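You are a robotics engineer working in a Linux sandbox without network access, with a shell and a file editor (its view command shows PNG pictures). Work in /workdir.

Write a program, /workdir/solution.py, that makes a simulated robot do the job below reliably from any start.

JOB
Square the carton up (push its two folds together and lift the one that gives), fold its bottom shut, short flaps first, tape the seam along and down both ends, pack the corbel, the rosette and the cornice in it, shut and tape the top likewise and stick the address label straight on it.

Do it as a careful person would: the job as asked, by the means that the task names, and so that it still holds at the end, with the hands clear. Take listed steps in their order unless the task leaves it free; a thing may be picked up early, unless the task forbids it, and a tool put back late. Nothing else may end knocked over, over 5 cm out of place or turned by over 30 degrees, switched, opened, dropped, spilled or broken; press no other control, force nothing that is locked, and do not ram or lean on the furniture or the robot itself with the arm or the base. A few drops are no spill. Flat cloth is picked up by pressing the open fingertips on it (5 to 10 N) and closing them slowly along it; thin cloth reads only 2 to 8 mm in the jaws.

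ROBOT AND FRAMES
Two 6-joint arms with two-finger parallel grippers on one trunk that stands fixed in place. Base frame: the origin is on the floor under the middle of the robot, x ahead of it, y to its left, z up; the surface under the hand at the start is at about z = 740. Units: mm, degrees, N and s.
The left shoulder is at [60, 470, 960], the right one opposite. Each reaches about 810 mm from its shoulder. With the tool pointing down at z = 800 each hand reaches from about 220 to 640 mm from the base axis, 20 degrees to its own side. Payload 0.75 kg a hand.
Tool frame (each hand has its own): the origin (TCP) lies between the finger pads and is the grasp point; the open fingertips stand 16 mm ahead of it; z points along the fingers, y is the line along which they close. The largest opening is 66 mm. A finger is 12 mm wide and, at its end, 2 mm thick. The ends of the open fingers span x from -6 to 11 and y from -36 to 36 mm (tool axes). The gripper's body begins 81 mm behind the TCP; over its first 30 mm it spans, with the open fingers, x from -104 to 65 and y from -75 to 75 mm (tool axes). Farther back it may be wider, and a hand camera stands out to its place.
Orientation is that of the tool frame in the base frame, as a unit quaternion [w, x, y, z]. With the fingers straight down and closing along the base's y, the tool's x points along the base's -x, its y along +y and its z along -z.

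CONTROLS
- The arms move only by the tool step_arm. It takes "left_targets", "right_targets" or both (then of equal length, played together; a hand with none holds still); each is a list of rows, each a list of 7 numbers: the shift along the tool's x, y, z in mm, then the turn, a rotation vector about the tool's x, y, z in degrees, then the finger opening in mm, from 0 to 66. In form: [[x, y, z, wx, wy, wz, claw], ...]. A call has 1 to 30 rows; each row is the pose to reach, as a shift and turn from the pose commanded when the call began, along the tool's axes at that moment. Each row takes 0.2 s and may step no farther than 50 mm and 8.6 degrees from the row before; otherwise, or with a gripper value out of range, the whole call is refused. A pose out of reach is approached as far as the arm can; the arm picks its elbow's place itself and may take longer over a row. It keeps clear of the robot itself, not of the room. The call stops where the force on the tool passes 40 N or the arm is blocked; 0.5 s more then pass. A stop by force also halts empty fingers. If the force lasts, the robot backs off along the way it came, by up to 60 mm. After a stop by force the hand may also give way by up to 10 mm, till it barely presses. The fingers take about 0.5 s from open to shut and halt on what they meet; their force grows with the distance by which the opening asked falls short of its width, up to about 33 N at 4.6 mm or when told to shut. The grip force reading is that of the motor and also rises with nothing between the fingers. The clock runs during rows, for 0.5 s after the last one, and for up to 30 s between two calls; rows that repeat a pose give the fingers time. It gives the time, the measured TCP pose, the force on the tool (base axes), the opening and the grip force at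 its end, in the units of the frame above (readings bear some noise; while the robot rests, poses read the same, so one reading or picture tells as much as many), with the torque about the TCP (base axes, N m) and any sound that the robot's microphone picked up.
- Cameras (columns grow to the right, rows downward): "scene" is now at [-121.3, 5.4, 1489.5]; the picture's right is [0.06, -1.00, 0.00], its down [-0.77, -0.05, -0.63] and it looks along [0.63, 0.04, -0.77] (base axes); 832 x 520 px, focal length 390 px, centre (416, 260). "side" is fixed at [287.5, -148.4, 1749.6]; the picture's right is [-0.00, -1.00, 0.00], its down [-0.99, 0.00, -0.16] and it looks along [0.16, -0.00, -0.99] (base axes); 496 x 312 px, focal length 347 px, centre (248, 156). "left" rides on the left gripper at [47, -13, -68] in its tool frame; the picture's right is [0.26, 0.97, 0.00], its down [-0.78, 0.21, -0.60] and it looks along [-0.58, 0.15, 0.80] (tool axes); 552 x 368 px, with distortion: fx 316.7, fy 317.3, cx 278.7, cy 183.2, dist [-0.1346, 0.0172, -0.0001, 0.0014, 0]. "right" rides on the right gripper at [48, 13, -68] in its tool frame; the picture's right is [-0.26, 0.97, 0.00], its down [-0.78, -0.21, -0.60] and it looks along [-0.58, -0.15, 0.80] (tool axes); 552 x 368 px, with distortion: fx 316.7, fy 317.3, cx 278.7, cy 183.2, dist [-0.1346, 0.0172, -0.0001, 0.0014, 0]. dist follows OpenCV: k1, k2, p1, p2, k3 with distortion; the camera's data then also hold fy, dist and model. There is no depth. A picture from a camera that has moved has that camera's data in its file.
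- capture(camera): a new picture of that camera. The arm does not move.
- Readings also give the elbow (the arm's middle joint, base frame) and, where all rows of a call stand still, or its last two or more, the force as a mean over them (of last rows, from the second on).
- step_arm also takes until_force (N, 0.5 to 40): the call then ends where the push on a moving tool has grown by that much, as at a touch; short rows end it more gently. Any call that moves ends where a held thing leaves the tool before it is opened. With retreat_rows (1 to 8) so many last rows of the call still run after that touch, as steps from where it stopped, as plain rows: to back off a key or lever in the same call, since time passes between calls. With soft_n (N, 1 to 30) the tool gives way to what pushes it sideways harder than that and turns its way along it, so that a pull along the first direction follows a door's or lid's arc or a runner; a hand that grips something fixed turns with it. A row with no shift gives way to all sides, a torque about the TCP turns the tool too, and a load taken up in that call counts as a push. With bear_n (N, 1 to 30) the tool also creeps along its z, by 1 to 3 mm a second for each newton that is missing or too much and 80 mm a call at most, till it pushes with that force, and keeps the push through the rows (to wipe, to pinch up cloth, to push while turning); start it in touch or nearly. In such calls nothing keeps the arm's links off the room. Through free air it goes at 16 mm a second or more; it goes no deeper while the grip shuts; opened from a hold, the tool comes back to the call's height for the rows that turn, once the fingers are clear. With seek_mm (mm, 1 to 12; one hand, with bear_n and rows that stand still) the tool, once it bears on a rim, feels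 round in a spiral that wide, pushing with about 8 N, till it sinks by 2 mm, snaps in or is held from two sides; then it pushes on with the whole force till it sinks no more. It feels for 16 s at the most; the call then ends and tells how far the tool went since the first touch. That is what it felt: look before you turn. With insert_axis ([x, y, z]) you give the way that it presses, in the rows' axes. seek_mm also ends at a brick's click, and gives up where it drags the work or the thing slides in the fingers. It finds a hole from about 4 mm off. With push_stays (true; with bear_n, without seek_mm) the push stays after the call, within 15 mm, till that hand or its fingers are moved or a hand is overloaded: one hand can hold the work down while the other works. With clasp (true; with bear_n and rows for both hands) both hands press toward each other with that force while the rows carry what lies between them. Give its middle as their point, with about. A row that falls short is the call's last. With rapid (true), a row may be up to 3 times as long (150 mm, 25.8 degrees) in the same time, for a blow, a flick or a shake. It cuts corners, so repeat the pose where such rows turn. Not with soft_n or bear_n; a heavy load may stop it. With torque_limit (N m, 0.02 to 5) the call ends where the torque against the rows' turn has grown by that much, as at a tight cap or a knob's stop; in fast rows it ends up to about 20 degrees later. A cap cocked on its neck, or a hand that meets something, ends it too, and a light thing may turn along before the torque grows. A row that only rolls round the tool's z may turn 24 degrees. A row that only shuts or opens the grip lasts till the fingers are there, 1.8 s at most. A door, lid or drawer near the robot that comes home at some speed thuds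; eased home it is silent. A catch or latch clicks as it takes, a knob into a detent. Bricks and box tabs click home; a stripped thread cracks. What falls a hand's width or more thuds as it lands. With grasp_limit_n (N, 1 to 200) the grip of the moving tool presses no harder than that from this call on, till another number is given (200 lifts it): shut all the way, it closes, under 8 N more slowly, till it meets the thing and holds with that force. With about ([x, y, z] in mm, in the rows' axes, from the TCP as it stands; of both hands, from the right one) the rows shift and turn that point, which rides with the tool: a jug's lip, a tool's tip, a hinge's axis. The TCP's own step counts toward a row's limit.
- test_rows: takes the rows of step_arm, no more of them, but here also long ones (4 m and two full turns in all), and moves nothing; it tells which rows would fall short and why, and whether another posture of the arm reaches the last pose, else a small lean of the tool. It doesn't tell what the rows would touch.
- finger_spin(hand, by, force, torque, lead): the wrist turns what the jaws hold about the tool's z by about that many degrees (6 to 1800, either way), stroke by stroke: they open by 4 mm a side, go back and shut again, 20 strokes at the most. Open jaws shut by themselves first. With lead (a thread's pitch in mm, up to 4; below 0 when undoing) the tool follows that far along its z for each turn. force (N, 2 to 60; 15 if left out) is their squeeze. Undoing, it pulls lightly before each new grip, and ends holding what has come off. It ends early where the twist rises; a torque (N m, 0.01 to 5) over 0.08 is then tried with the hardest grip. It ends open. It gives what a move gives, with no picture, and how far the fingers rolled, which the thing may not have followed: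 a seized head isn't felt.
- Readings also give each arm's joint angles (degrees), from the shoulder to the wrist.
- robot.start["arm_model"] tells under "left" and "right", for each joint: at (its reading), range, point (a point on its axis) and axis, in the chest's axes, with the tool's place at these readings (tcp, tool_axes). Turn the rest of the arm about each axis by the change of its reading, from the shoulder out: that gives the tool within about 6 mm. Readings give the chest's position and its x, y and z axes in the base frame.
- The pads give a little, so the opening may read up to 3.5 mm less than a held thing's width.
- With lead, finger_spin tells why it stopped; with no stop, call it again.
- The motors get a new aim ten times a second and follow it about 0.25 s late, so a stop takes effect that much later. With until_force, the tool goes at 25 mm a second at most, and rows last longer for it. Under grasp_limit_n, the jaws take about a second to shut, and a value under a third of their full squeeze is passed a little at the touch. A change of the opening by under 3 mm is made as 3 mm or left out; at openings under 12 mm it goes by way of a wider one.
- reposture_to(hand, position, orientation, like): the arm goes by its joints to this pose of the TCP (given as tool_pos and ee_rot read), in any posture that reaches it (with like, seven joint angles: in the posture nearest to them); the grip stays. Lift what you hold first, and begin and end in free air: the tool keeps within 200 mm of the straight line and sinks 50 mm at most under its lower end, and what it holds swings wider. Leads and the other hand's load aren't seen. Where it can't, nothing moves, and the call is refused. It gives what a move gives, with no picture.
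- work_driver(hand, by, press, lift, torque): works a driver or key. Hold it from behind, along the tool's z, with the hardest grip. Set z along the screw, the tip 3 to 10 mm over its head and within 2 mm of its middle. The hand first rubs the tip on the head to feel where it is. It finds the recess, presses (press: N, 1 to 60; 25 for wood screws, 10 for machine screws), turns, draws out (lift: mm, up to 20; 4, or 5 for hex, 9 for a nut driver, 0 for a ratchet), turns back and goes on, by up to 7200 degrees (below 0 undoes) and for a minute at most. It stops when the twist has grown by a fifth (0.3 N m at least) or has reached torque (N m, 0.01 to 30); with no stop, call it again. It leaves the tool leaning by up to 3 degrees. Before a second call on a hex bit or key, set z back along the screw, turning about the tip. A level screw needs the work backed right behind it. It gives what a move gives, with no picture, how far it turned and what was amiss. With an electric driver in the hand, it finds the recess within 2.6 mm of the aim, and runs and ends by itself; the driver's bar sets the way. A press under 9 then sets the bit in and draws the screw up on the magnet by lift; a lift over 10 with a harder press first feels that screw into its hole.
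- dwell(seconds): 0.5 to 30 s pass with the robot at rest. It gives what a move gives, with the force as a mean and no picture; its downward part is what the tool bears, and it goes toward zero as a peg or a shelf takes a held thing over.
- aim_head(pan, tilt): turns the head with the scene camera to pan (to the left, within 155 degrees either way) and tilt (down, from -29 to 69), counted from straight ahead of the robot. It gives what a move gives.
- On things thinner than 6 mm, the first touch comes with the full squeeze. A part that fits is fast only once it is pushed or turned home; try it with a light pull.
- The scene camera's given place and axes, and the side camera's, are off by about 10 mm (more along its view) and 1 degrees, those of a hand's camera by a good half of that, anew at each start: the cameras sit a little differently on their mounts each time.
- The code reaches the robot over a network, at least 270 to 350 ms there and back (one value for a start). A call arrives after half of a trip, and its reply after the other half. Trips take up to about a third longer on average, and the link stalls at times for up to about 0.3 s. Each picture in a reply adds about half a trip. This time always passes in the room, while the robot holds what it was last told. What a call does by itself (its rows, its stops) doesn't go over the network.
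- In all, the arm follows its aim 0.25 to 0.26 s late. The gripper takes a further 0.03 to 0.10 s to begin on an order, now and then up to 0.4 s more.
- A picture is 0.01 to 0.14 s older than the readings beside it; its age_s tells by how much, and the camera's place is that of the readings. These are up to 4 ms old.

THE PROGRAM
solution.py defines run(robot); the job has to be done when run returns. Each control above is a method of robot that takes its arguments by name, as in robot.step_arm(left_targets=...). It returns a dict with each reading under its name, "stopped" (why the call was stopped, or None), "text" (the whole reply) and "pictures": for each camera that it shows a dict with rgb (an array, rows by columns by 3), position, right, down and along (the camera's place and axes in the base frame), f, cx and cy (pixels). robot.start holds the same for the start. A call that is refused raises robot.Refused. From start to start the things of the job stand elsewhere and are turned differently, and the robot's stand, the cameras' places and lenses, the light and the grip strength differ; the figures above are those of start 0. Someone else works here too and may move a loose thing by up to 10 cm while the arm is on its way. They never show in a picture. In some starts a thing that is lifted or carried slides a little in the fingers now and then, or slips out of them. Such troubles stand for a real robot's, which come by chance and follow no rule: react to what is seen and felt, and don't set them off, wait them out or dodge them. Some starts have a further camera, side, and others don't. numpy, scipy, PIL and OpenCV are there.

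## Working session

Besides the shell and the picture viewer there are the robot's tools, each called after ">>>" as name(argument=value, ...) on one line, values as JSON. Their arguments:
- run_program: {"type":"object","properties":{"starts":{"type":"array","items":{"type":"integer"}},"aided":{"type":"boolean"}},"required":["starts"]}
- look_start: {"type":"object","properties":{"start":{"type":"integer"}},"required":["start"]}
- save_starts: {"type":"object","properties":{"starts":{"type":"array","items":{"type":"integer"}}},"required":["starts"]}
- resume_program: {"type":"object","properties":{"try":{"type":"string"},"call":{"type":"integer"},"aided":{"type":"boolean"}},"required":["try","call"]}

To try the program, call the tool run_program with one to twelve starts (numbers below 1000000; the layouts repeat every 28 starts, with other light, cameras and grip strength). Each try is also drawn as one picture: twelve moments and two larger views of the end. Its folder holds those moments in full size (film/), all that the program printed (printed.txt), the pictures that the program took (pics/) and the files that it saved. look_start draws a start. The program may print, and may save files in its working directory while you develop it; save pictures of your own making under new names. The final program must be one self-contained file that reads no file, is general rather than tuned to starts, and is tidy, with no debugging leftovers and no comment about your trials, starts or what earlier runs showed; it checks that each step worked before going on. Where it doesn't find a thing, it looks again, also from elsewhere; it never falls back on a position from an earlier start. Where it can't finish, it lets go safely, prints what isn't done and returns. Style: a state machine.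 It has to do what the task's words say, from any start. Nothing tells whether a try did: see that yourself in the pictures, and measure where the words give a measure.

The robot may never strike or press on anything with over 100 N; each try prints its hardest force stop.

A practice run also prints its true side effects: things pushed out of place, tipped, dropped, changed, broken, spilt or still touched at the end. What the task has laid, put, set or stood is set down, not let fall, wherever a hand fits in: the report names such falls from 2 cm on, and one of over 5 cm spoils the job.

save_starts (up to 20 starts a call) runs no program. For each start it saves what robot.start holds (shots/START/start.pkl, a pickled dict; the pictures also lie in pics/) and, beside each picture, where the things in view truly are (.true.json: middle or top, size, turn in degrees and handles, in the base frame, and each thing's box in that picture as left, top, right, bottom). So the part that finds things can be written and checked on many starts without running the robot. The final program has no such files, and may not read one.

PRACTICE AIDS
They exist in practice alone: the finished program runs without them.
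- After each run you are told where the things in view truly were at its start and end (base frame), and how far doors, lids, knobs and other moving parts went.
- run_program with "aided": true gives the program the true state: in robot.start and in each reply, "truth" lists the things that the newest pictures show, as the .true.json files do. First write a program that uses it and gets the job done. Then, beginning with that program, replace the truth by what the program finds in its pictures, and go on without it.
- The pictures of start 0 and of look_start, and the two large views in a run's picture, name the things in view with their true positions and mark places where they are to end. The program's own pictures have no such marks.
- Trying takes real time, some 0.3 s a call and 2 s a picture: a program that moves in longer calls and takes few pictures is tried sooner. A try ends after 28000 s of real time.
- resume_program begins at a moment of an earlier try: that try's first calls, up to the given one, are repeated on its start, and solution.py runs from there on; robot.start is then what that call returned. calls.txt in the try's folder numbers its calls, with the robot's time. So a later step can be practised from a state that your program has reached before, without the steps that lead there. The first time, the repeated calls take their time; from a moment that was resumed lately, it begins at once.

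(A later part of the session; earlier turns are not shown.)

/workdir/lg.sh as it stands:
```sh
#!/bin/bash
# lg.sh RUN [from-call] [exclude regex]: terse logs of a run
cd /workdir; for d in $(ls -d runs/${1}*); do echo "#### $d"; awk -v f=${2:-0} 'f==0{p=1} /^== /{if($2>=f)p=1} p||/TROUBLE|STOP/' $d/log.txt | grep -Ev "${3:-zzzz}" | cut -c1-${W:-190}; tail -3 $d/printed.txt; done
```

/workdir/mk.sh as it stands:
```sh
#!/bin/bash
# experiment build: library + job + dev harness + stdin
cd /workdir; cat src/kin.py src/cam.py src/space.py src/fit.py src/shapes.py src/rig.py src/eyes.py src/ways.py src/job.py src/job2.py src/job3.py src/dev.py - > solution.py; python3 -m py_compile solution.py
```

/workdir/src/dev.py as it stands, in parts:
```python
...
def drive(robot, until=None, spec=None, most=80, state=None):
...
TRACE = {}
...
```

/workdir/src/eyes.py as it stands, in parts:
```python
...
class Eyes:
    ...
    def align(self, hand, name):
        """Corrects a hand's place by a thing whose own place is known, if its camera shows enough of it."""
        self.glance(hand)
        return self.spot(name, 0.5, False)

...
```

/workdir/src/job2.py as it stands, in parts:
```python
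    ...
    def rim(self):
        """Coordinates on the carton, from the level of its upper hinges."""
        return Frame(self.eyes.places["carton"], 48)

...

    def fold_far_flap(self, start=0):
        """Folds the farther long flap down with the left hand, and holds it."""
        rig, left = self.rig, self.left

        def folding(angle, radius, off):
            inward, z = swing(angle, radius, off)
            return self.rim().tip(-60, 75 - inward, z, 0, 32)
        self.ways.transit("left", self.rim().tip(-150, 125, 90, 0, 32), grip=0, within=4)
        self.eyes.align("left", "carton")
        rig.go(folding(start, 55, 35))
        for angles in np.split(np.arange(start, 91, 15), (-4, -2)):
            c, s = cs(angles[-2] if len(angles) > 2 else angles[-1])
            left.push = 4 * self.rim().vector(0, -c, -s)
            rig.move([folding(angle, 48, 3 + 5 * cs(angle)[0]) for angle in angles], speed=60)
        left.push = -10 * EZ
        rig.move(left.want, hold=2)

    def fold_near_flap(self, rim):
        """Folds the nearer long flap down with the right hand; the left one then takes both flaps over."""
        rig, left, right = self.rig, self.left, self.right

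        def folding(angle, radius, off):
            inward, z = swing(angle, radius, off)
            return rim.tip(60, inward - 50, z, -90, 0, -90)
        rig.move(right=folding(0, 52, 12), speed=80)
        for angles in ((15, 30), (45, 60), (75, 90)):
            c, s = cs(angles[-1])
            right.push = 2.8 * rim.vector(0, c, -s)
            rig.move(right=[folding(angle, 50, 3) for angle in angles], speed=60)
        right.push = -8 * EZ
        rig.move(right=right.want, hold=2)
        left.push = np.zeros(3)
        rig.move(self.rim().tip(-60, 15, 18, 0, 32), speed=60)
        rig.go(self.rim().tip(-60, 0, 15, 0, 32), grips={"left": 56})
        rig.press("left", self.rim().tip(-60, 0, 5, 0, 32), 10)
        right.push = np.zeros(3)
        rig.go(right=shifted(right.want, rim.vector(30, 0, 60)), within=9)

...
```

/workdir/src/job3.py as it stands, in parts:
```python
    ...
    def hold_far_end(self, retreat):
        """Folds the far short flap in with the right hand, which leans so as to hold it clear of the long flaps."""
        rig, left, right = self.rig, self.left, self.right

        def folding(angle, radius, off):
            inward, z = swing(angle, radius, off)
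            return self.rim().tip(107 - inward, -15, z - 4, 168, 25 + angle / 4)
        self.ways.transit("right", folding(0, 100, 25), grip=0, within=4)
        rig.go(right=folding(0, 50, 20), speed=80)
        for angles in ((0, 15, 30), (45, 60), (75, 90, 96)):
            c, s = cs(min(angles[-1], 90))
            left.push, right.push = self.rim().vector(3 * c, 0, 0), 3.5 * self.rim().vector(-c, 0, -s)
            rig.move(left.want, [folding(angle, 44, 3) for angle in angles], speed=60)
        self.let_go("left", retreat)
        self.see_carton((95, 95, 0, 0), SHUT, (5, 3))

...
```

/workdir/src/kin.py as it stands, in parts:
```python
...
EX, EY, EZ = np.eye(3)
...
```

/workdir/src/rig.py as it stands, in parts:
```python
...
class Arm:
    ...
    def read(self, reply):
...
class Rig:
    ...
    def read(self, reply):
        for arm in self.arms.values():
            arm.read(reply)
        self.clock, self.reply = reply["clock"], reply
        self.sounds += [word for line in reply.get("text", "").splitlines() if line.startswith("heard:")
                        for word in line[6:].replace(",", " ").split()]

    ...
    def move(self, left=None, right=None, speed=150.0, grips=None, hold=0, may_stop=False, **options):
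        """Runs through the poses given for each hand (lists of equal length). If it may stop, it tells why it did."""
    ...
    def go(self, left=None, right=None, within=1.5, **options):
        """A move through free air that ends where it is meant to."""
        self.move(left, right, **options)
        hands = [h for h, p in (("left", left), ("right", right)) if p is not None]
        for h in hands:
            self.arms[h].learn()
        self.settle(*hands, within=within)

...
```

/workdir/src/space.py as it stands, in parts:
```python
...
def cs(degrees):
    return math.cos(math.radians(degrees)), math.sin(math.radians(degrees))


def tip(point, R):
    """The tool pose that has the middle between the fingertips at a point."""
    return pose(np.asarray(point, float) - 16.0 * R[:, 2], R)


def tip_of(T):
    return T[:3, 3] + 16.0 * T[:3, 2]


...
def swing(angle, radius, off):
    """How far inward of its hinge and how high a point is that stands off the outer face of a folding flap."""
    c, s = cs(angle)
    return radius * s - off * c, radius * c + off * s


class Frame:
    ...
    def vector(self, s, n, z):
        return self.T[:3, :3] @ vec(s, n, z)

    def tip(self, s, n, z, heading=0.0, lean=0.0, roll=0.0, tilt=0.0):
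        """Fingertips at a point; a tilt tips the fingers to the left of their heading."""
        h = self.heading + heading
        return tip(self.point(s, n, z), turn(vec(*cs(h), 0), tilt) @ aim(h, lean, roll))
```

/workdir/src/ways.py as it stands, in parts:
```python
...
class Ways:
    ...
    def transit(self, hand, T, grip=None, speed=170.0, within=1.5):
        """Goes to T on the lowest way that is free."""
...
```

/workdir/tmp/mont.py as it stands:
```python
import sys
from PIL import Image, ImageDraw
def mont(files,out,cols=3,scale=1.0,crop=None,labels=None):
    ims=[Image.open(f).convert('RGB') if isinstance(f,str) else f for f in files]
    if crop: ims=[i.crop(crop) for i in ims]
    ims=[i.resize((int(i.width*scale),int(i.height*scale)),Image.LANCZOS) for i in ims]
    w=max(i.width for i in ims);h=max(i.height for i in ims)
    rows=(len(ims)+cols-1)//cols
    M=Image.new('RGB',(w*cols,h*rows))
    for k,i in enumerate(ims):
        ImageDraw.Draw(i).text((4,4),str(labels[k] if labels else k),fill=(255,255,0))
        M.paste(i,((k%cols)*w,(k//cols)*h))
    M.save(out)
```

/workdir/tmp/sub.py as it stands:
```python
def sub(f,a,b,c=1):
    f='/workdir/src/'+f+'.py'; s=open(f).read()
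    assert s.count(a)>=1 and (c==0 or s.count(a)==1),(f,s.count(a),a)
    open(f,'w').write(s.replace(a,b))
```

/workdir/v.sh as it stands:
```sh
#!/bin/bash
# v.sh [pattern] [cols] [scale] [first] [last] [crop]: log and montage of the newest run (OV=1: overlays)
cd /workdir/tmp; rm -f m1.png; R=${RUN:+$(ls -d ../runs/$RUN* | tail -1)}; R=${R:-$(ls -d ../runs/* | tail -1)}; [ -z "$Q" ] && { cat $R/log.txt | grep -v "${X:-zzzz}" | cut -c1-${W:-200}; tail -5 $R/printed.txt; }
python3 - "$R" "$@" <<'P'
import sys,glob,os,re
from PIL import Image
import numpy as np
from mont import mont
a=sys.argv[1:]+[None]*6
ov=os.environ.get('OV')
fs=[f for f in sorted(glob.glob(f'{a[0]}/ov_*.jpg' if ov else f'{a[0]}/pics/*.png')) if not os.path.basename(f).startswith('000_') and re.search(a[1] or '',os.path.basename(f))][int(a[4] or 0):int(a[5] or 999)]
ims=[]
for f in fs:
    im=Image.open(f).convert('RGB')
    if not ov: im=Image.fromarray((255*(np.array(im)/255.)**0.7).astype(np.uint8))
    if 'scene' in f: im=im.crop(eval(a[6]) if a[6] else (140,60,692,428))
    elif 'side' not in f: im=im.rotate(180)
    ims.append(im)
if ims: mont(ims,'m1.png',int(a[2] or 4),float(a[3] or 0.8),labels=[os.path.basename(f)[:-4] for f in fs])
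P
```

>>> resume_program(try="runs/062_start17", call=493, aided=true)

```text
start 17: the program crashed; ended at 1068 s after 61 calls; force stops 1, the hardest at 40 N; side effects: sample carton left top is still touched; sample carton back top is still touched; sample carton front top is still touched; picture: runs/067_start17/film.png
truly, at the start (base frame, mm): carton middle [397.0, -106.0, 742.0], turned -80.0 degrees; corbel middle [592.0, 59.0, 765.0], turned -117.0 degrees; carton inside top [355.0, -113.0, 818.0], turned -80.0 degrees; rosette middle [294.0, 133.0, 751.0], turned -31.0 degrees; cornice middle [418.0, 132.0, 757.0], turned 150.0 degrees; address label middle [627.0, -389.0, 815.0], turned -93.0 degrees; carton back bottom flap middle [339.0, -269.0, 751.0], turned to 0.0 degrees (shut 90.0, open 0.0); carton back wall middle [424.0, -253.0, 751.0], turned to 178.0 degrees (shut 90.0, open 0.0); carton front bottom flap middle [312.0, -121.0, 742.0], turned to 0.0 degrees (shut 90.0, open 0.0); carton left bottom flap middle [310.0, -91.0, 748.0], turned to 0.0 degrees (shut 90.0, open 0.0); carton left wall middle [391.0, -76.0, 748.0], turned to 2.0 degrees (shut 90.0, open 0.0); carton back top flap middle [509.0, -238.0, 751.0], turned to 0.0 degrees (shut 90.0, open 0.0); carton front top flap middle [482.0, -90.0, 742.0], turned to 0.0 degrees (shut 90.0, open 0.0); carton left top flap middle [472.0, -61.0, 748.0], turned to 0.0 degrees (shut 90.0, open 0.0); brass wing nut middle [320.0, 228.0, 750.0], turned -90.0 degrees; red tape gun middle [404.0, -468.0, 769.0], turned 8.0 degrees
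truly, at the end (base frame, mm): carton middle [326.0, -197.0, 790.0], turned 142.0 degrees; corbel middle [413.0, -153.0, 772.0], turned 46.0 degrees; cornice middle [365.0, -128.0, 784.0], turned 51.0 degrees; address label middle [627.0, -389.0, 815.0], turned -93.0 degrees; carton left top flap middle [426.0, -180.0, 820.0], turned to 111.9 degrees (shut 90.0, open 0.0); carton right top flap middle [317.0, -91.0, 829.0], turned to 98.2 degrees (shut 90.0, open 0.0); carton back top flap middle [392.0, -102.0, 840.0], turned to 87.5 degrees (shut 90.0, open 0.0); carton left wall middle [455.0, -200.0, 790.0], turned to 87.6 degrees (shut 90.0, open 0.0); carton back wall middle [416.0, -72.0, 790.0], turned to 92.4 degrees (shut 90.0, open 0.0); carton front top flap middle [325.0, -198.0, 876.0], turned to -2.4 degrees (shut 90.0, open 0.0); carton right wall middle [287.0, -69.0, 790.0], turned to 87.6 degrees (shut 90.0, open 0.0); carton left bottom flap middle [424.0, -178.0, 745.0], turned to 89.7 degrees (shut 90.0, open 0.0); carton right bottom flap middle [318.0, -91.0, 745.0], turned to 89.7 degrees (shut 90.0, open 0.0); red tape gun middle [404.0, -451.0, 769.0], turned 13.0 degrees; brass wing nut middle [390.0, 228.0, 750.0], turned -90.0 degrees; brass wing nut middle [320.0, 228.0, 750.0], turned -90.0 degrees
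truly, parts that move: carton back bottom flap turns from 90 (shut) to 0 (open) degrees: 0 at the start, 0 to 90 on the way, 90 at the end; carton back wall turns from 90 (shut) to 0 (open) degrees: 178 at the start, 92.3 to 178 on the way, 92.4 at the end; carton front bottom flap turns from 90 (shut) to 0 (open) degrees: 0 at the start, 0 to 90.1 on the way, 90 at the end; carton left bottom flap turns from 90 (shut) to 0 (open) degrees: 0 at the start, 0 to 89.8 on the way, 89.7 at the end; carton left wall turns from 90 (shut) to 0 (open) degrees: 2 at the start, 2 to 87.6 on the way, 87.6 at the end; carton back top flap turns from 90 (shut) to 0 (open) degrees: 0 at the start, -1.3 to 90.5 on the way, 87.5 at the end; carton front top flap turns from 90 (shut) to 0 (open) degrees: 0 at the start, -14 to 1.4 on the way, -2.4 at the end; carton left top flap turns from 90 (shut) to 0 (open) degrees: 0 at the start, 0 to 118 on the way, 111.9 at the end
Traceback (most recent call last):
  File "solution.py", line 2064, in run
    self.let_go("right", [self.right.want @ pose(-25 * EZ), self.rim().tip(125, -20, 100, 168, 30)], 66)
    ~~~~~~~~~~~^^^^^^^^^^^^^^^^^^^^^^^^^^^^^^^^^^^^^^^^^^^^^^^^^^^^^^^^^^^^^^^^^^^^^^^^^^^^^^^^^^^^^^^^^
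  File "solution.py", line 1563, in let_go
    self.rig.move(**{hand: way}, speed=100)
    ~~~~~~~~~~~~~^^^^^^^^^^^^^^^^^^^^^^^^^^
  File "solution.py", line 2050, in move_logged
    r = _move(self, left, right, *a, **k); traced(self, [h for h, p in (('left', left), ('right', right)) if p is not None]); return r
  File "solution.py", line 728, in move
    raise Trouble(f"a move was stopped ({stop.split(';')[0]})")
<run_path>.Trouble: a move was stopped (stopped in row 6 (right hand): the force on the tool passed its limit at 40 N (the readings are from after the stop))
```

```bash
cd /workdir && W=170 ./v.sh 'left|right' 3 0.7 -9 99
```

```text
resumed /workdir/runs/062_start17/mark_0493.pkl
  496 r carton NO q0.49 n24 at(375 -123 792) h-41 tw(2 0 0 0 0 -1) err(-4 5 2) -1 c(332 -188 790) y140.0 t90 L=87 b[90 90 90 90?] t[0 -0 0 -1] 
   STOP 510 ['stopped in row 4 (left hand): the held thing left the tool; the commanded pose is now the measu'] hold_far_end:1852
  523 s carton ok q0.69 n86 at(369 -129 792) h-43 tw(-7 -7 0 0 0 -2) err(0 3 2) -1 c(320 -191 790) y138.0 t90 L=87 b[90 90 90 90] t[112 98 1 -1] 
== 524 t1027 fold_top
  528 l carton NO q0.45 n45 at(369 -129 792) h-43 tw(2 2 -1 -1 1 0) err(0 3 2) -1 c(320 -191 790) y138.0 t90 L=87 b[90 90 90 90] t[112 98 1 -1] 
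   532 fold_far_flap:1586  l w(-60 110 55) e(-3 -7 7) F(-11 4 0) o0 c(320 -191 790) y138.0 t90 L=87 b[90 90 90? 90?] t[113 98 1 -1] 
   539 fold_far_flap:1590  l w(-60 57 45) e(1 -1 2) F(-14 9 3) o0 c(319 -195 790) y139.0 t90 L=87 b[90 90 90? 90?] t[114 98 1 28] 
   543 fold_far_flap:1590  l w(-60 36 29) e(7 19 4) F(-10 10 10) o0 c(319 -195 790) y139.0 t90 L=87 b[90 90 90? 90?] t[114 98 1 42] 
   547 fold_far_flap:1590  l w(-60 27 3) e(10 20 4) F(5 2 11) o0 c(319 -195 790) y139.0 t90 L=87 b[90 90 90? 90?] t[115 98 1 90] 
   551 fold_far_flap:1592  l w(-60 27 3) e(10 20 3) F(-5 6 22) o0 c(319 -195 790) y139.0 t90 L=87 b[90 90 90? 90?] t[115 98 1 90] 
== 552 t1060 fold_top
   STOP 554 ['stopped in row 6 (right hand): the force on the tool passed its limit at 40 N (the readings are'] let_go:1563
  File "solution.py", line 2050, in move_logged
    r = _move(self, left, right, *a, **k); traced(self, [h for h, p in (('left', left), ('right', right)) if p is not None]); return r
  File "solution.py", line 728, in move
    raise Trouble(f"a move was stopped ({stop.split(';')[0]})")
<run_path>.Trouble: a move was stopped (stopped in row 6 (right hand): the force on the tool passed its limit at 40 N (the readings are from after the stop))
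```

View /workdir/tmp/m1.png

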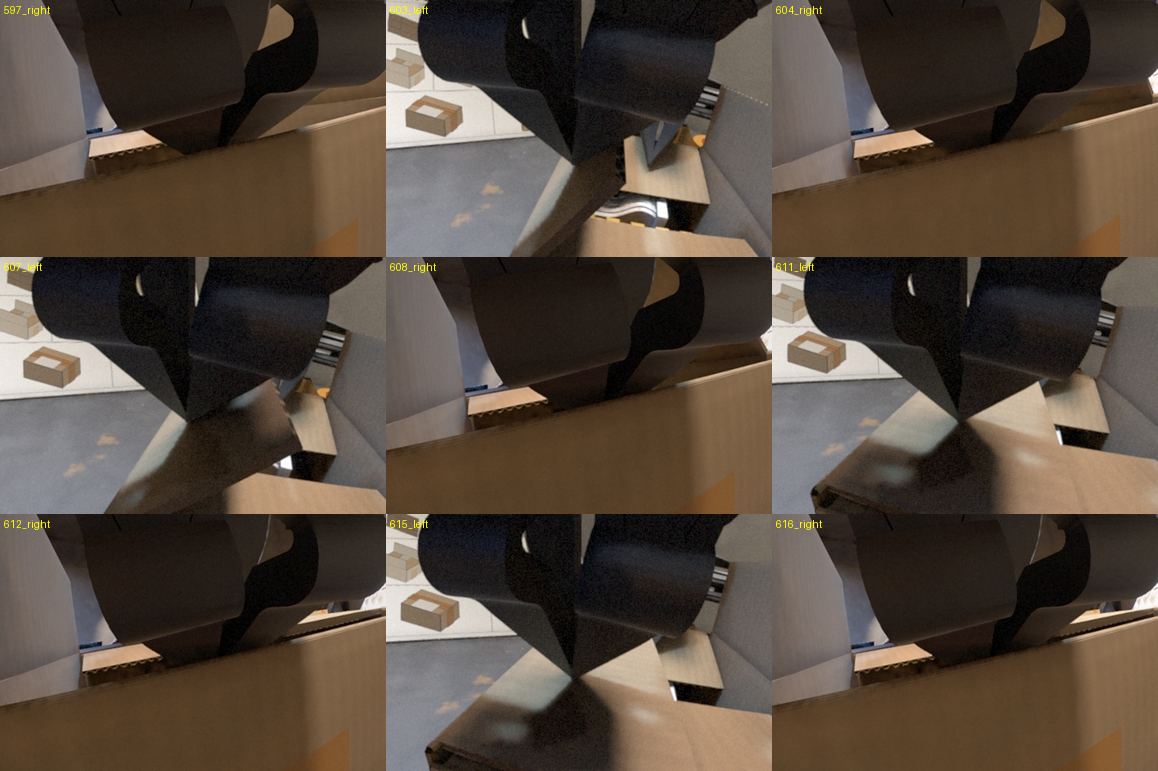

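```bash
cd /workdir && python3 - <<'E'
exec(open('tmp/sub.py').read())
s=open('src/job2.py').read()
a=s.index('    def fold_far_flap'); b=s.index('    def fold_near_flap')
s=s[:a]+'''    def fold_far_flap(self):
        """Folds the farther long flap down with the left hand, and holds it."""
        rig, left = self.rig, self.left

        def folding(angle, radius, off):
            inward, z = swing(angle, radius, off)
            return self.rim().tip(-60, 75 - inward, z, 0, 32, 0, -15)
        self.ways.transit("left", folding(0, 95, 55), grip=0, within=4)
        self.eyes.align("left", "carton")
        rig.go(folding(0, 60, 30))
        force = 5.0
        for angles in ((0, 15), (30,), (45,), (60,), (75, 90)):
            c, s = cs(angles[-1])
            left.push = force * self.rim().vector(0, -c, -s)
            rig.move([folding(angle, 59 - angle / 15, 5) for angle in angles], speed=60)
            force = np.clip(force + 0.15 * self.rim().vector(0, 1, 0) @ (tip_of(left.at) - tip_of(left.want)), 4, 9)
        left.push = -10 * EZ
        rig.move(left.want, hold=2)

'''+s[b:]
open('src/job2.py','w').write(s)
sub('job3','168, 25 + angle / 4)','168, 25 + angle / 5)')
sub('job3','folding(0, 50, 20)','folding(0, 56, 22)')
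sub('job3','self.rim().vector(3 * c, 0, 0), 3.5 * self.rim().vector(-c, 0, -s)','self.rim().vector(5 * c, 0, 0), 4.5 * self.rim().vector(-c, 0, -s)')
sub('job3','[folding(angle, 44, 3) for','[folding(angle, 52 - angle / 12, 7) for')
E
./mk.sh <<'E'
def run(robot):
    TRACE['fold_top']=('scene',)
    drive(robot, until='take_label')
E
```

```text
(no output)
```

>>> resume_program(try="runs/062_start17", call=493, aided=true)

```text
start 17: the program ran to its end; ended at 1179 s after 141 calls; force stops 0; side effects: sample carton back top is still touched; sample carton front top is still touched; carton taper is still touched; picture: runs/068_start17/film.png
truly, at the start (base frame, mm): carton middle [397.0, -106.0, 742.0], turned -80.0 degrees; corbel middle [592.0, 59.0, 765.0], turned -117.0 degrees; carton inside top [355.0, -113.0, 818.0], turned -80.0 degrees; rosette middle [294.0, 133.0, 751.0], turned -31.0 degrees; cornice middle [418.0, 132.0, 757.0], turned 150.0 degrees; address label middle [627.0, -389.0, 815.0], turned -93.0 degrees; carton back bottom flap middle [339.0, -269.0, 751.0], turned to 0.0 degrees (shut 90.0, open 0.0); carton back wall middle [424.0, -253.0, 751.0], turned to 178.0 degrees (shut 90.0, open 0.0); carton front bottom flap middle [312.0, -121.0, 742.0], turned to 0.0 degrees (shut 90.0, open 0.0); carton left bottom flap middle [310.0, -91.0, 748.0], turned to 0.0 degrees (shut 90.0, open 0.0); carton left wall middle [391.0, -76.0, 748.0], turned to 2.0 degrees (shut 90.0, open 0.0); carton back top flap middle [509.0, -238.0, 751.0], turned to 0.0 degrees (shut 90.0, open 0.0); carton front top flap middle [482.0, -90.0, 742.0], turned to 0.0 degrees (shut 90.0, open 0.0); carton left top flap middle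 [472.0, -61.0, 748.0], turned to 0.0 degrees (shut 90.0, open 0.0); brass wing nut middle [320.0, 228.0, 750.0], turned -90.0 degrees; red tape gun middle [404.0, -468.0, 769.0], turned 8.0 degrees
truly, at the end (base frame, mm): carton middle [327.0, -197.0, 790.0], turned 140.0 degrees; corbel middle [416.0, -156.0, 772.0], turned 44.0 degrees; address label middle [627.0, -389.0, 815.0], turned -93.0 degrees; carton right top flap middle [322.0, -91.0, 829.0], turned to 98.1 degrees (shut 90.0, open 0.0); carton right wall middle [293.0, -68.0, 790.0], turned to 87.6 degrees (shut 90.0, open 0.0); carton front top flap middle [351.0, -168.0, 838.0], turned to 90.3 degrees (shut 90.0, open 0.0); carton back top flap middle [397.0, -106.0, 838.0], turned to 90.3 degrees (shut 90.0, open 0.0); red tape gun middle [548.0, -275.0, 972.0], turned 133.0 degrees; carton right bottom flap middle [323.0, -91.0, 745.0], turned to 89.7 degrees (shut 90.0, open 0.0); carton back wall middle [422.0, -76.0, 790.0], turned to 92.4 degrees (shut 90.0, open 0.0); carton left top flap middle [425.0, -183.0, 834.0], turned to 90.0 degrees (shut 90.0, open 0.0); carton left bottom flap middle [425.0, -183.0, 745.0], turned to 89.7 degrees (shut 90.0, open 0.0); carton left wall middle [455.0, -206.0, 790.0], turned to 87.6 degrees (shut 90.0, open 0.0); label feeder middle [653.0, -391.0, 777.0], turned -93.0 degrees; brass wing nut middle [320.0, 228.0, 750.0], turned -90.0 degrees; carton leaflet middle [768.0, -81.0, 873.0], turned -92.0 degrees
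truly, parts that move: carton back bottom flap turns from 90 (shut) to 0 (open) degrees: 0 at the start, 0 to 90.1 on the way, 90.1 at the end; carton back wall turns from 90 (shut) to 0 (open) degrees: 178 at the start, 92.4 to 178 on the way, 92.4 at the end; carton front bottom flap turns from 90 (shut) to 0 (open) degrees: 0 at the start, 0 to 90.1 on the way, 90.1 at the end; carton left bottom flap turns from 90 (shut) to 0 (open) degrees: 0 at the start, 0 to 89.8 on the way, 89.7 at the end; carton left wall turns from 90 (shut) to 0 (open) degrees: 2 at the start, 2 to 87.6 on the way, 87.6 at the end; carton back top flap turns from 90 (shut) to 0 (open) degrees: 0 at the start, -1.3 to 90.5 on the way, 90.3 at the end; carton front top flap turns from 90 (shut) to 0 (open) degrees: 0 at the start, 0 to 90.4 on the way, 90.3 at the end; carton left top flap turns from 90 (shut) to 0 (open) degrees: 0 at the start, 0 to 91.3 on the way, 90 at the end
```

```bash
cd /workdir && W=165 ./lg.sh 068 | sed 's/b\[[^]]*\]//; s/ t90 L=8.?\? / /' | tail -n +14
```

```text
   521 crease:1557 op16.0 l w(-96 0 -35) e(-1 3 -3) F(18 -7 -7) o16 c(333 -192 792) y139.0 t91 L=87  t[0 161 0 -1?] 
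   523 let_go:1562 op50.2 r w(0 -76 -10) e(1 0 0) F(1 -2 2) o50 c(332 -192 791) y139.0  t[0 161 0 -1?] 
   525 let_go:1563  r w(0 -76 110) e(2 -3 5) F(0 0 -6) o50 c(332 -192 791) y139.0  t[0 161 0 -1] 
   530 hold_far_end:1855  r w(129 -15 52) e(1 -1 0) F(2 2 4) o0 c(332 -193 792) y140.0  t[0 161 0 -1] 
   532 hold_far_end:1859  l w(-96 0 -35) e(0 0 3) F(-4 0 -2) o17 r w(88 -15 42) e(7 -4 -3) F(9 5 2) o0 c(328 -194 794) y138.0  t[32 159 0 -1]
   534 hold_far_end:1859  l w(-96 0 -35) e(0 -1 4) F(13 -8 -7) o17 r w(70 -15 26) e(6 -5 -7) F(4 0 7) o0 c(328 -195 794) y138.0  t[70 160 0 -
   536 hold_far_end:1859  l w(-96 0 -35) e(-1 -1 4) F(5 -3 -7) o16 r w(63 -15 -2) e(7 -1 9) F(2 -3 27) o0 c(328 -195 792) y138.0  t[88 159 2 
   538 let_go:1562 op65.6 l w(-96 0 -35) e(0 -1 7) F(1 1 -5) o66 c(327 -194 790) y138.0  t[87 116 4 -1] 
   540 let_go:1563  l w(-180 0 70) e(-3 -4 15) F(12 -7 0) o66 c(327 -194 790) y138.0  t[87 98 4 -1] 
  541 s carton ok q0.72 n91 at(375 -132 791) h-42 tw(-2 -8 0 0 0 -1) err(0 3 1) -0 c(327 -194 790) y138.0  t[87 98 4 -1] 
  545 l carton NO q0.42 n33 at(375 -132 791) h-42 tw(1 -2 2 -1 1 -1) err(0 3 1) -0 c(326 -194 790) y138.0  t[87 98 4 -1] 
   547 fold_far_flap:1586  l w(-60 105 60) e(-3 -8 6) F(2 1 4) o0 c(326 -194 790) y138.0  t[87 98 4 -1] 
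   551 fold_far_flap:1591  l w(-60 65 57) e(1 6 0) F(-14 9 2) o0 c(326 -194 790) y138.0  t[87 98 4 15] 
   553 fold_far_flap:1591  l w(-60 51 52) e(2 7 -1) F(-10 9 5) o0 c(326 -195 790) y139.0  t[87 98 4 31] 
   555 fold_far_flap:1591  l w(-60 39 43) e(1 9 -6) F(-7 8 5) o0 c(325 -195 790) y139.0  t[87 98 4 51] 
   557 fold_far_flap:1591  l w(-60 30 32) e(1 8 -11) F(-2 7 8) o0 c(325 -195 790) y139.0  t[88 98 4 75] 
   559 fold_far_flap:1591  l w(-60 22 5) e(2 14 2) F(-12 8 32) o0 c(325 -195 790) y139.0  t[90 98 3 90] 
   561 fold_far_flap:1594  l w(-60 22 5) e(2 14 2) F(-13 7 33) o0 c(325 -195 790) y139.0  t[90 98 3 90] 
   563 let_go:1562 op0.0 r w(60 -7 -2) e(2 0 9) F(3 0 26) o0 c(325 -195 790) y139.0  t[90 98 3 90] 
   565 let_go:1563  r w(125 -20 100) e(-1 0 0) F(-1 0 -6) o0 c(326 -196 790) y139.0  t[90 98 1 90] 
  566 s carton ok q0.76 n125 at(372 -133 792) h-41 tw(-3 -2 0 0 0 1) err(-1 2 2) -0 c(326 -196 790) y139.0  t[90 98 1 90] 
   570 fold_top:1872  r w(60 -72 60) e(0 0 -2) F(0 2 5) o50 c(326 -196 790) y139.0  t[90 98 1 90] 
   572 fold_near_flap:1603  r w(60 -62 52) e(2 0 0) F(-1 -8 1) o50 c(326 -196 790) y139.0  t[90 98 1 90] 
   574 fold_near_flap:1607  r w(60 -28 45) e(1 -1 1) F(-2 -16 3) o51 c(326 -196 790) y139.0  t[90 98 27 90] 
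   576 fold_near_flap:1607  r w(60 -8 28) e(1 0 0) F(-1 -12 5) o51 c(326 -196 790) y139.0  t[90 98 58 90] 
   578 fold_near_flap:1607  r w(60 0 3) e(1 0 0) F(0 -6 8) o51 c(326 -197 790) y139.0  t[90 98 88 90] 
   580 fold_near_flap:1609  r w(60 0 3) e(1 0 -2) F(0 -4 18) o50 c(326 -197 790) y139.0  t[91 98 90 90] 
   582 fold_near_flap:1611  l w(-60 15 18) e(1 2 4) F(-11 6 2) o0 c(326 -197 790) y139.0  t[90 98 89 90] 
   584 fold_near_flap:1612  l w(-60 0 15) e(1 1 6) F(-12 7 0) o56 c(326 -197 790) y139.0  t[90 98 89 90] 
  touch 588 left True at-T (0 1 1) tip (327 -93 846) bias (-1 -1 4 0 -2 -4) F (0 2 20)
   590 fold_near_flap:1613  l w(-60 0 6) e(-1 0 0) F(-1 0 28) o55 c(326 -197 790) y139.0  t[90 98 90 90] 
   592 fold_near_flap:1615  r w(90 0 63) e(-1 2 0) F(0 1 -6) o50 c(326 -197 790) y139.0  t[90 98 90 90] 
  594 s carton ok q0.84 n69 at(373 -135 792) h-41 tw(1 -2 0 0 0 0) err(0 2 2) 0 c(326 -197 790) y139.0  t[90 98 90 90] 
== 595 t1113 tape_top
  598 r gun ok q0.68 n107 at(553 -472 769) h12 tw(1 4 0 0 0 0) err(1 -4 0) -1
  609 s carton ok q0.84 n69 at(374 -135 792) h-41 tw(0 -1 0 0 0 0) err(-1 1 2) -1 c(327 -197 790) y140.0  t[90 98 90 90] 
  609 s gun ok q0.66 n46 at(487 -230 862) h133 tw(-2 4 -4 4 -4 4) err(-9 11 11) -6
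  610 l carton ok q0.60 n77 at(375 -134 792) h-41 tw(5 6 -1 0 1 0) err(1 2 2) -1 c(327 -197 790) y140.0  t[90 98 90 90] 
  610 l gun ok q0.63 n43 at(490 -230 859) h132 tw(1 -3 -4 0 -1 0) err(-6 10 8) -5
   614 want(121 -27 -30) true(121 10 -38) read(107 -3 -27) psi-27 hold(-201 34 -15)(5 -46 -8) op21.8 [] c(327 -197 790) y140.0
   616 want(121 -3 -30) true(123 13 -18) read(107 -2 -5) psi-26 hold(-201 34 -15)(4 -46 -8) op21.8 [] c(327 -197 790) y140.0
   618 want(121 -27 -30) true(122 17 -40) read(103 -2 -25) psi-25 hold(-201 34 -15)(2 -47 -9) op22.1 ['rip'] c(327 -197 790) y140.0
   620 want(121 -3 -30) true(122 14 -19) read(102 -2 -4) psi-25 hold(-201 35 -15)(3 -47 -10) op22.1 [] c(327 -197 790) y140.0
   622 want(121 -27 -30) true(123 6 -43) read(101 -3 -25) psi-24 hold(-201 36 -16)(6 -45 -12) op22.1 ['rip'] c(327 -197 790) y140.0
   624 want(121 -3 -30) true(122 12 -19) read(101 -2 -3) psi-24 hold(-201 35 -16)(5 -46 -11) op22.1 ['rip'] c(327 -197 790) y140.0
   626 want(121 10 -32) true(122 12 -5) read(101 -2 12) psi-26 hold(-201 34 -16)(4 -46 -10) op22.4 [] c(327 -197 790) y140.0
   628 want(121 18 -32) true(115 11 7) read(96 -1 25) psi-28 hold(-201 34 -16)(5 -46 -10) op22.1 [] c(327 -197 790) y140.0
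   630 want(121 26 -32) true(114 11 12) read(94 -1 31) psi-28 hold(-201 35 -15)(5 -46 -11) op22.1 [] c(327 -197 790) y140.0
   632 want(121 34 -32) true(114 11 20) read(93 -1 39) psi-28 hold(-201 34 -15)(6 -46 -11) op22.1 [] c(327 -197 790) y140.0
   634 want(121 42 -32) true(114 10 27) read(93 -1 47) psi-28 hold(-201 35 -16)(6 -46 -11) op22.1 [] c(327 -197 790) y140.0
TROUBLE Trouble('the roller does not come over the edge') tape_top:1879 tape:1714
bias scene [  3.3  -4.8 -13.1   0.   -0.2  -0.8] left [-1.2 -1.7  3.5  0.3 -2.5 -3.7] right [ 1.3  0.3  1.4 -0.9 -1.   4.7] cpu 6
```

```bash
cd /workdir && python3 - <<'E'
exec(open('tmp/sub.py').read())
sub('job3','168, 25 + angle / 5)','172, 26 + angle / 4)')
sub('job3','52 - angle / 12, 7)','52 - angle / 10, 7)')
from PIL import Image
import numpy as np,sys
sys.path.insert(0,'tmp')
from mont import mont
a=Image.open('runs/068_start17/ov_0609_scene.jpg').crop((400,120,620,300)).resize((660,540),Image.LANCZOS)
b=Image.open('runs/068_start17/ov_0610_left.jpg').rotate(180).resize((810,540),Image.LANCZOS)
im=Image.new('RGB',(1470,540)); im.paste(a,(0,0)); im.paste(b,(660,0)); im.save('tmp/m1.png')
E
cat src/fit.py; grep -h "want(" runs/05[789]*/log.txt | head -20 | cut -c1-130
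```

```text
class Solid:
    """A convex body between two polygons with the same number of corners."""

    def __init__(self, base, top):
        self.base, self.top = np.array(base, float), np.array(top, float)
        k = len(self.base)
        i, j = np.arange(k), (np.arange(k) + 1) % k
        self.corners = P = np.vstack([self.base, self.top])
        normals = np.vstack([np.cross(P[k + j] - P[i], P[k + i] - P[j])]
                            + [np.cross(Q[i], Q[j]).sum(0) for Q in (self.base - P[0], self.top - P[k])])
        anchors = P[np.r_[i, 0, k]]
        outward = np.sign(((anchors - P.mean(0)) * normals).sum(1))
        self.normals = normals * (outward / np.linalg.norm(normals, axis=1))[:, None]
        self.offsets = (self.normals * anchors).sum(1)
        self.edges = np.vstack([np.c_[i, j, i, 0 * i + k], np.c_[k + i, k + j, i, 0 * i + k + 1], np.c_[j, k + j, i, j]])

    def moved(self, T):
        return Solid(apply(T, self.base), apply(T, self.top))

    def holds(self, points):
        return (points @ self.normals.T < self.offsets).all(1)

    def hit(self, eye, rays):
        """At which multiple of each ray it enters the body; infinite where it misses."""
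        slope = rays @ self.normals.T
        t = (self.offsets - self.normals @ eye) / np.where(np.abs(slope) < 1e-9, 1e-9, slope)
        enter, leave = np.where(slope < 0, t, 0).max(1), np.where(slope < 0, np.inf, t).min(1)
        return np.where(enter < leave, enter, np.inf)


def block(x, y, z):
    return Solid(*[[(x[0], y[0], h), (x[1], y[0], h), (x[1], y[1], h), (x[0], y[1], h)] for h in z])


def drum(x, y, radius, z, sides=20):
    return Solid(*[[(x + radius * cs(a)[0], y + radius * cs(a)[1], h) for a in np.arange(sides) * 360 / sides] for h in z])


def rod(a, b, radius):
    z = unit(b - a)
    x = unit(np.cross(z, (0.01, 0.02, 1.0)))
    return drum(0, 0, radius, (-radius / 2, np.linalg.norm(b - a) + radius / 2), 6).moved(pose(a, np.c_[x, np.cross(z, x), z]))


def nearest(solids, eye, rays):
    return np.min([s.hit(eye, rays) for s in solids] + [np.full(len(rays), np.inf)], axis=0)


class Shape:
    """Solids, and the mix of the logarithms of red, green and blue in which they stand out.

    inner weighs the edges inside the outline, doubt those on it where the colours step the wrong way.
    """

    def __init__(self, solids, paint, inner=0.5, doubt=0.0):
        self.solids, self.paint, self.inner, self.doubt = solids, np.float32(paint), inner, doubt

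    def at(self, T):
        return [s.moved(T) for s in self.solids]


class Outline:
    """Points on the edges of a shape that a camera sees, with how they move as the shape does."""

    def __init__(self, camera, shape, T, blockers=(), spacing=4.0, most=450):
        eye = apply(inv(T), camera.T[:3, 3])
        pixel = max(np.linalg.norm(s.corners.mean(0) - eye) for s in shape.solids) / camera.f[0]
        points, along, outward, creased = [], [], [], []
        for s in shape.solids:
            facing = s.normals @ eye > s.offsets
            for a, b, f, g in s.edges:
                crease = facing[f] and facing[g] and s.normals[f] @ s.normals[g] < 0.6
                d = s.corners[b] - s.corners[a]
                n = round(np.linalg.norm(d) / (spacing * pixel))
                if n and (facing[f] != facing[g] or crease):
                    side = unit(np.cross(d, s.corners[a] - eye))
                    line = s.corners[a] + np.outer((np.arange(n) + 0.5) / n, d)
                    lean = (s.normals[f] - s.normals[g]) * 0.8
                    points.append(line)
                    creased.append(crease & ~np.any([o.holds(line + k * lean) for o in shape.solids for k in (-1, 1)], 0))
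                    along += [unit(d)] * n
                    outward += [side * np.sign(side @ (s.corners[a] - s.corners.mean(0)))] * n
        P, along, outward, creased = np.vstack(points), np.array(along), np.array(outward), np.concatenate(creased)
        rays = P - eye
        far = np.linalg.norm(rays, axis=1)
        seen = (nearest(shape.solids, eye, rays) > 1 - 0.8 / far) & (apply(inv(camera.T) @ T, P)[:, 2] > 25)
        seen &= nearest(blockers, camera.T[:3, 3], rays @ T[:3, :3].T) > 1
        close = nearest(shape.solids, eye, rays + outward * (far * 0.3 / camera.f[0])[:, None])
        beyond = nearest(shape.solids, eye, rays + outward * (far * 3.0 / camera.f[0])[:, None])
        outer = np.isinf(close) & np.isinf(beyond)
        clear = np.minimum(np.abs(close - 1), np.abs(beyond - 1)) * far > 6
        seen &= outer | ((shape.inner > 0) & (clear | creased))
        keep = np.flatnonzero(seen)
        keep = keep[::max(1, math.ceil(len(keep) / most))]
        self.camera, self.local, self.outer = camera, P[keep], outer[keep]
        self.along, self.outward = along[keep], outward[keep]
        self.weight = np.where(self.outer, 1.0, shape.inner)
        self.place(T)

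    def place(self, T):
        P = apply(T, self.local)
        self.pixels = self.camera.project(P)
        flow = np.stack([self.camera.project(P + e) - self.pixels for e in np.eye(3)], -1)
        tangent, out = [np.einsum("nij,nj->ni", flow, v @ T[:3, :3].T) for v in (self.along, self.outward)]
        self.tangent = tangent / (np.linalg.norm(tangent, axis=1)[:, None] + 1e-9)
        normal = self.tangent[:, ::-1] * (1, -1)
        self.normal = normal * np.sign((normal * out).sum(1))[:, None]
        self.flow = np.concatenate([flow, np.radians(np.cross((P - T[:3, 3])[:, None], flow))], -1)


class View:
    """A picture made ready for finding edges in it, with the parts masked that the robot hides."""

    TURNS = 16

    def __init__(self, camera, hiding=()):
        self.camera, self.soft = camera, 0.03 if camera.dist.any() else 0.045
        self.log = cv2.GaussianBlur(np.log(camera.rgb.astype(np.float32) + 12), (0, 0), 0.8)
        self.grey = self.log @ np.float32([0.33, 0.34, 0.33])
        h, w = self.grey.shape
        grid = np.stack(np.meshgrid(np.arange(1.5, w, 4), np.arange(1.5, h, 4)), -1)
        free = np.isinf(nearest(hiding, camera.T[:3, 3], camera.rays(grid))).reshape(grid.shape[:2])
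        free = cv2.resize(free.astype(np.uint8), (w, h), interpolation=cv2.INTER_NEAREST)
        self.free = cv2.erode(free, np.ones((5, 5), np.uint8), borderValue=0).astype(np.float32)
        self.maps = {}

    @staticmethod
    def at(image, pixels):
        uv = pixels.astype(np.float32)
        return cv2.remap(image, uv[..., 0], uv[..., 1], cv2.INTER_LINEAR)

    def responses(self, paint, reach):
        """For each direction of an outer, then of an inner edge: how near such an edge each pixel is."""
        key = (paint.tobytes(), reach)
        if key not in self.maps:
            if any(k[0] != key[0] for k in self.maps):
                self.maps.clear()
            layers, hidden = [], np.uint8(self.free == 0)
            for image, signed in ((self.log @ paint, True), (self.grey, False)):
                size, angle = cv2.cartToPolar(*(cv2.Sobel(image, cv2.CV_32F, *d, scale=-0.125) for d in ((1, 0), (0, 1))))
                strength = np.uint8(255 * size ** 2 / (size ** 2 + self.soft ** 2) * self.free)
                angle = np.uint8(angle * (255.9 / math.tau))
                for k in range(self.TURNS if signed else self.TURNS // 2):
                    cosine = np.cos((np.arange(256) / 256 - k / self.TURNS) * math.tau)
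                    table = np.uint8(255 * np.clip((cosine if signed else np.abs(cosine)) * 6 - 4.7, 0, 1))
                    r = cv2.multiply(strength, cv2.LUT(angle, table), scale=1 / 255)
                    r = cv2.blur(cv2.dilate(r, np.ones((reach, reach), np.uint8)), (reach, reach))
                    layers.append(cv2.copyTo(hidden * np.uint8(76), hidden, r))
            self.maps[key] = np.array(layers)
        return self.maps[key]

    def scores(self, outline, paint, twists, reach):
        maps = self.responses(paint, reach)
        some = slice(None, None, max(1, len(outline.local) // 110))
        normal, weight = outline.normal[some], outline.weight[some]
        layer = np.rint(np.arctan2(normal[:, 1], normal[:, 0]) / math.tau * self.TURNS).astype(int) % self.TURNS
        layer = np.where(outline.outer[some], layer, self.TURNS + layer % (self.TURNS // 2))
        u, v = [np.clip(outline.pixels[some, i] + 0.5 + twists @ outline.flow[some, i].T, 0, maps.shape[2 - i] - 1).astype(int)
                for i in (0, 1)]
        return maps[layer, v, u] @ weight / (255 * weight.sum())

    def edges(self, outline, shape, reach):
        """The offset of the best edge along each point's normal, its strength, and whether the point shows."""
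        steps = np.arange(-reach - 3, reach + 3.1, 0.5)
        line = outline.pixels[:, None] + outline.normal[:, None] * steps[:, None]
        profile = sum(self.at(self.log, line + k * outline.tangent[:, None]) for k in (-1.5, 0, 1.5)) / 3
        slope = np.linalg.norm(profile[:, 2:] - profile[:, :-2], axis=2)[:, 3:-3] / math.sqrt(3)
        step = (profile[:, :-8] - profile[:, 8:]) @ shape.paint
        gate = np.where(outline.outer[:, None], np.clip(step / 0.12, shape.doubt, 1), 1.0)
        peak = (slope[:, 1:-1] >= slope[:, :-2]) & (slope[:, 1:-1] > slope[:, 2:])
        strength = (gate * slope ** 2 / (slope ** 2 + self.soft ** 2))[:, 1:-1] * peak
        rows = np.arange(len(slope))
        k = np.argmax(strength * np.exp(-(steps[5:-5] / reach) ** 2), axis=1)
        a, b, c = (slope[rows, k + i] for i in range(3))
        offset = steps[5 + k] + 0.25 * np.clip((a - c) / np.minimum(a - 2 * b + c, -1e-6), -1, 1)
        shows = self.at(self.free, outline.pixels[:, None])[:, 0] > 0.5
        return offset, strength[rows, k] * shows, shows


class Fit:
    """Where a shape appears in a view, given a guess and the covariance of the twist by which that is off."""

    def __init__(self, view, shape, guess, spread, blockers=(), draws=3000):
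        self.view, self.shape, self.guess, self.spread = view, shape, guess, spread
        self.twist, self.known, self.quality, self.count, self.score = np.zeros(6), np.zeros((6, 6)), 0.0, 0.0, 0.0
        for width, share in ((1.3, 1.0), (0.5, 0.4)):
            self.outline = Outline(view.camera, shape, nudged(guess, self.twist), blockers)
            if len(self.outline.local) > 5:
                starts = self.search(int(draws * share), width) + [self.twist]
                self.score, self.twist, self.known, self.quality, self.count = max(map(self.refine, starts), key=lambda r: r[0])
        self.T = nudged(guess, self.twist)

    def search(self, draws, width):
        """A few different twists that lay the outline on edges of the picture."""
        rng, root = np.random.default_rng(0), np.linalg.cholesky(self.spread)
        z, z0 = rng.normal(size=(draws, 6)) * width, np.linalg.solve(root, self.twist)
        for reach, jitter in ((7, 0.3), (5, 0.15), (3, 0.0)):
            score = self.view.scores(self.outline, self.shape.paint, z @ root.T, reach) - 0.004 * ((z + z0) ** 2).sum(1)
            z = z[np.argsort(-score)[:max(1, draws // 40)]]
            if jitter:
                z = np.vstack([z] + [z + rng.normal(size=z.shape) * jitter * width * f for f in np.linspace(0.2, 1, 20)])
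        starts = []
        for twist in z @ root.T + self.twist:
            if len(starts) < 2 and all(np.abs(self.outline.flow @ (twist - t)).mean() > 3 for t in starts):
                starts.append(twist)
        return starts

    def refine(self, twist):
        o, prior = self.outline, np.linalg.inv(self.spread)
        for reach in (6, 4, 3, 2):
            o.place(nudged(self.guess, twist))
            offset, strength, shows = self.view.edges(o, self.shape, reach)
            J, change = np.einsum("ni,nij->nj", o.normal, o.flow), np.zeros(6)
            for scale in (0.6, 0.4, 0.3):
                miss = offset - J @ change
                w = o.weight * strength / (1 + (miss / (scale * reach)) ** 2) ** 2
                w *= min(1.0, 40.0 / (w.sum() + 1e-6))
                known = J.T @ (J * w[:, None])
                change = np.linalg.solve(known + prior, J.T @ (w * offset) - prior @ twist)
            twist = twist + change
        found = (o.weight * strength * np.exp(-((offset - J @ change) / 1.3) ** 2)).sum()
        shown = (o.weight * shows).sum()
        score = (found + 0.3 * (o.weight.sum() - shown)) / o.weight.sum() - 0.004 * twist @ prior @ twist
        return score, twist, known, found / max(shown, 1.0), found
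   281 want(121 -35 -32) true(124 3 -37) read(119 -2 -35) psi-30 hold(-198 33 -13)(3 -44 -7) op22.1 ['rip'] c(427 -83 864) y141.0 
   283 want(121 0 -32) true(120 6 4) read(114 -2 4) psi-30 hold(-197 36 -12)(1 -44 -7) op22.1 ['rip'] c(427 -83 864) y141.0 
   285 want(121 22 -32) true(100 8 27) read(91 2 32) psi-32 hold(-198 33 -13)(3 -44 -8) op22.1 [] c(427 -83 864) y141.0 
   287 want(103 20 -28) true(114 2 16) read(104 -1 21) psi-25 hold(-199 33 -13)(4 -43 -9) op22.1 [] c(427 -83 864) y141.0 
   289 want(103 13 -25) true(124 -6 -13) read(116 -13 -10) psi-20 hold(-199 32 -12)(0 -44 -7) op22.1 [] c(427 -83 864) y141.0 
   291 want(65 13 -21) true(124 -8 -17) read(110 -17 -14) psi-11 hold(-198 33 -13)(-1 -45 -8) op22.4 ['rip'] c(427 -83 864) y141.0
   293 want(15 13 -15) true(126 -27 -15) read(89 -17 -12) psi6 hold(-200 33 -13)(4 -40 -17) op25.3 [] c(427 -83 864) y141.0 
   303 want(-90 13 35 5) true(-81 -2 11) read(-97 1 3) psi37 hold(-201 29 -15)(1 -42 -9) op21.8 [] c(350 -1 864) y149.0 t
   305 want(-125 13 48 5) true(-127 1 13) read(-131 6 8) psi46 hold(-200 28 -15)(3 -42 -6) op21.8 ['snap'] c(350 -1 864) y149.0 t
   307 want(-130 -5 56) true(-124 2 11) read(-129 9 6) psi56 hold(-202 29 -15)(3 -41 -6) op21.8 [] c(350 -1 864) y149.0 t
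   309 want(-121 -5 56) true(-74 0 16) read(-76 9 11) psi60 hold(-201 29 -15)(3 -41 -6) op21.8 [] c(350 -1 864) y149.0 t
   311 want(-121 -35 56) true(-66 1 11) read(-70 10 4) psi64 hold(-202 29 -16)(2 -41 -7) op21.8 [] c(350 -1 864) y149.0 t
   313 want(-121 -5 56) true(-55 -4 26) read(-56 5 21) psi62 hold(-202 28 -15)(3 -40 -5) op21.8 [] c(350 -1 864) y149.0 t
   315 want(-121 -35 56) true(-53 -2 11) read(-53 7 7) psi64 hold(-201 29 -15)(3 -40 -5) op21.8 [] c(350 -1 864) y149.0 t
   317 want(-121 -5 56) true(-41 -5 33) read(-41 4 30) psi64 hold(-202 28 -15)(2 -40 -5) op21.8 [] c(350 -1 864) y149.0 t
   319 want(-121 -35 56) true(-38 -5 12) read(-39 5 7) psi65 hold(-201 28 -15)(3 -40 -6) op21.8 [] c(350 -1 864) y149.0 t
   281 want(121 -40 -32) true(125 10 -43) read(118 -2 -38) psi-29 hold(-199 33 -14)(2 -46 -8) op22.1 ['rip'] c(427 -83 864) y141.0
   283 want(121 -10 -32) true(124 10 -14) read(115 -3 -9) psi-29 hold(-198 33 -14)(2 -47 -8) op22.1 [] c(427 -83 864) y141.0 
   285 want(121 -40 -32) true(126 11 -41) read(113 -3 -33) psi-27 hold(-199 34 -13)(3 -47 -10) op22.4 ['rip'] c(427 -83 864) y141.
   287 want(121 -10 -32) true(125 11 -15) read(113 -2 -7) psi-28 hold(-198 33 -14)(2 -47 -9) op22.4 ['rip'] c(427 -83 864) y141.0 
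```

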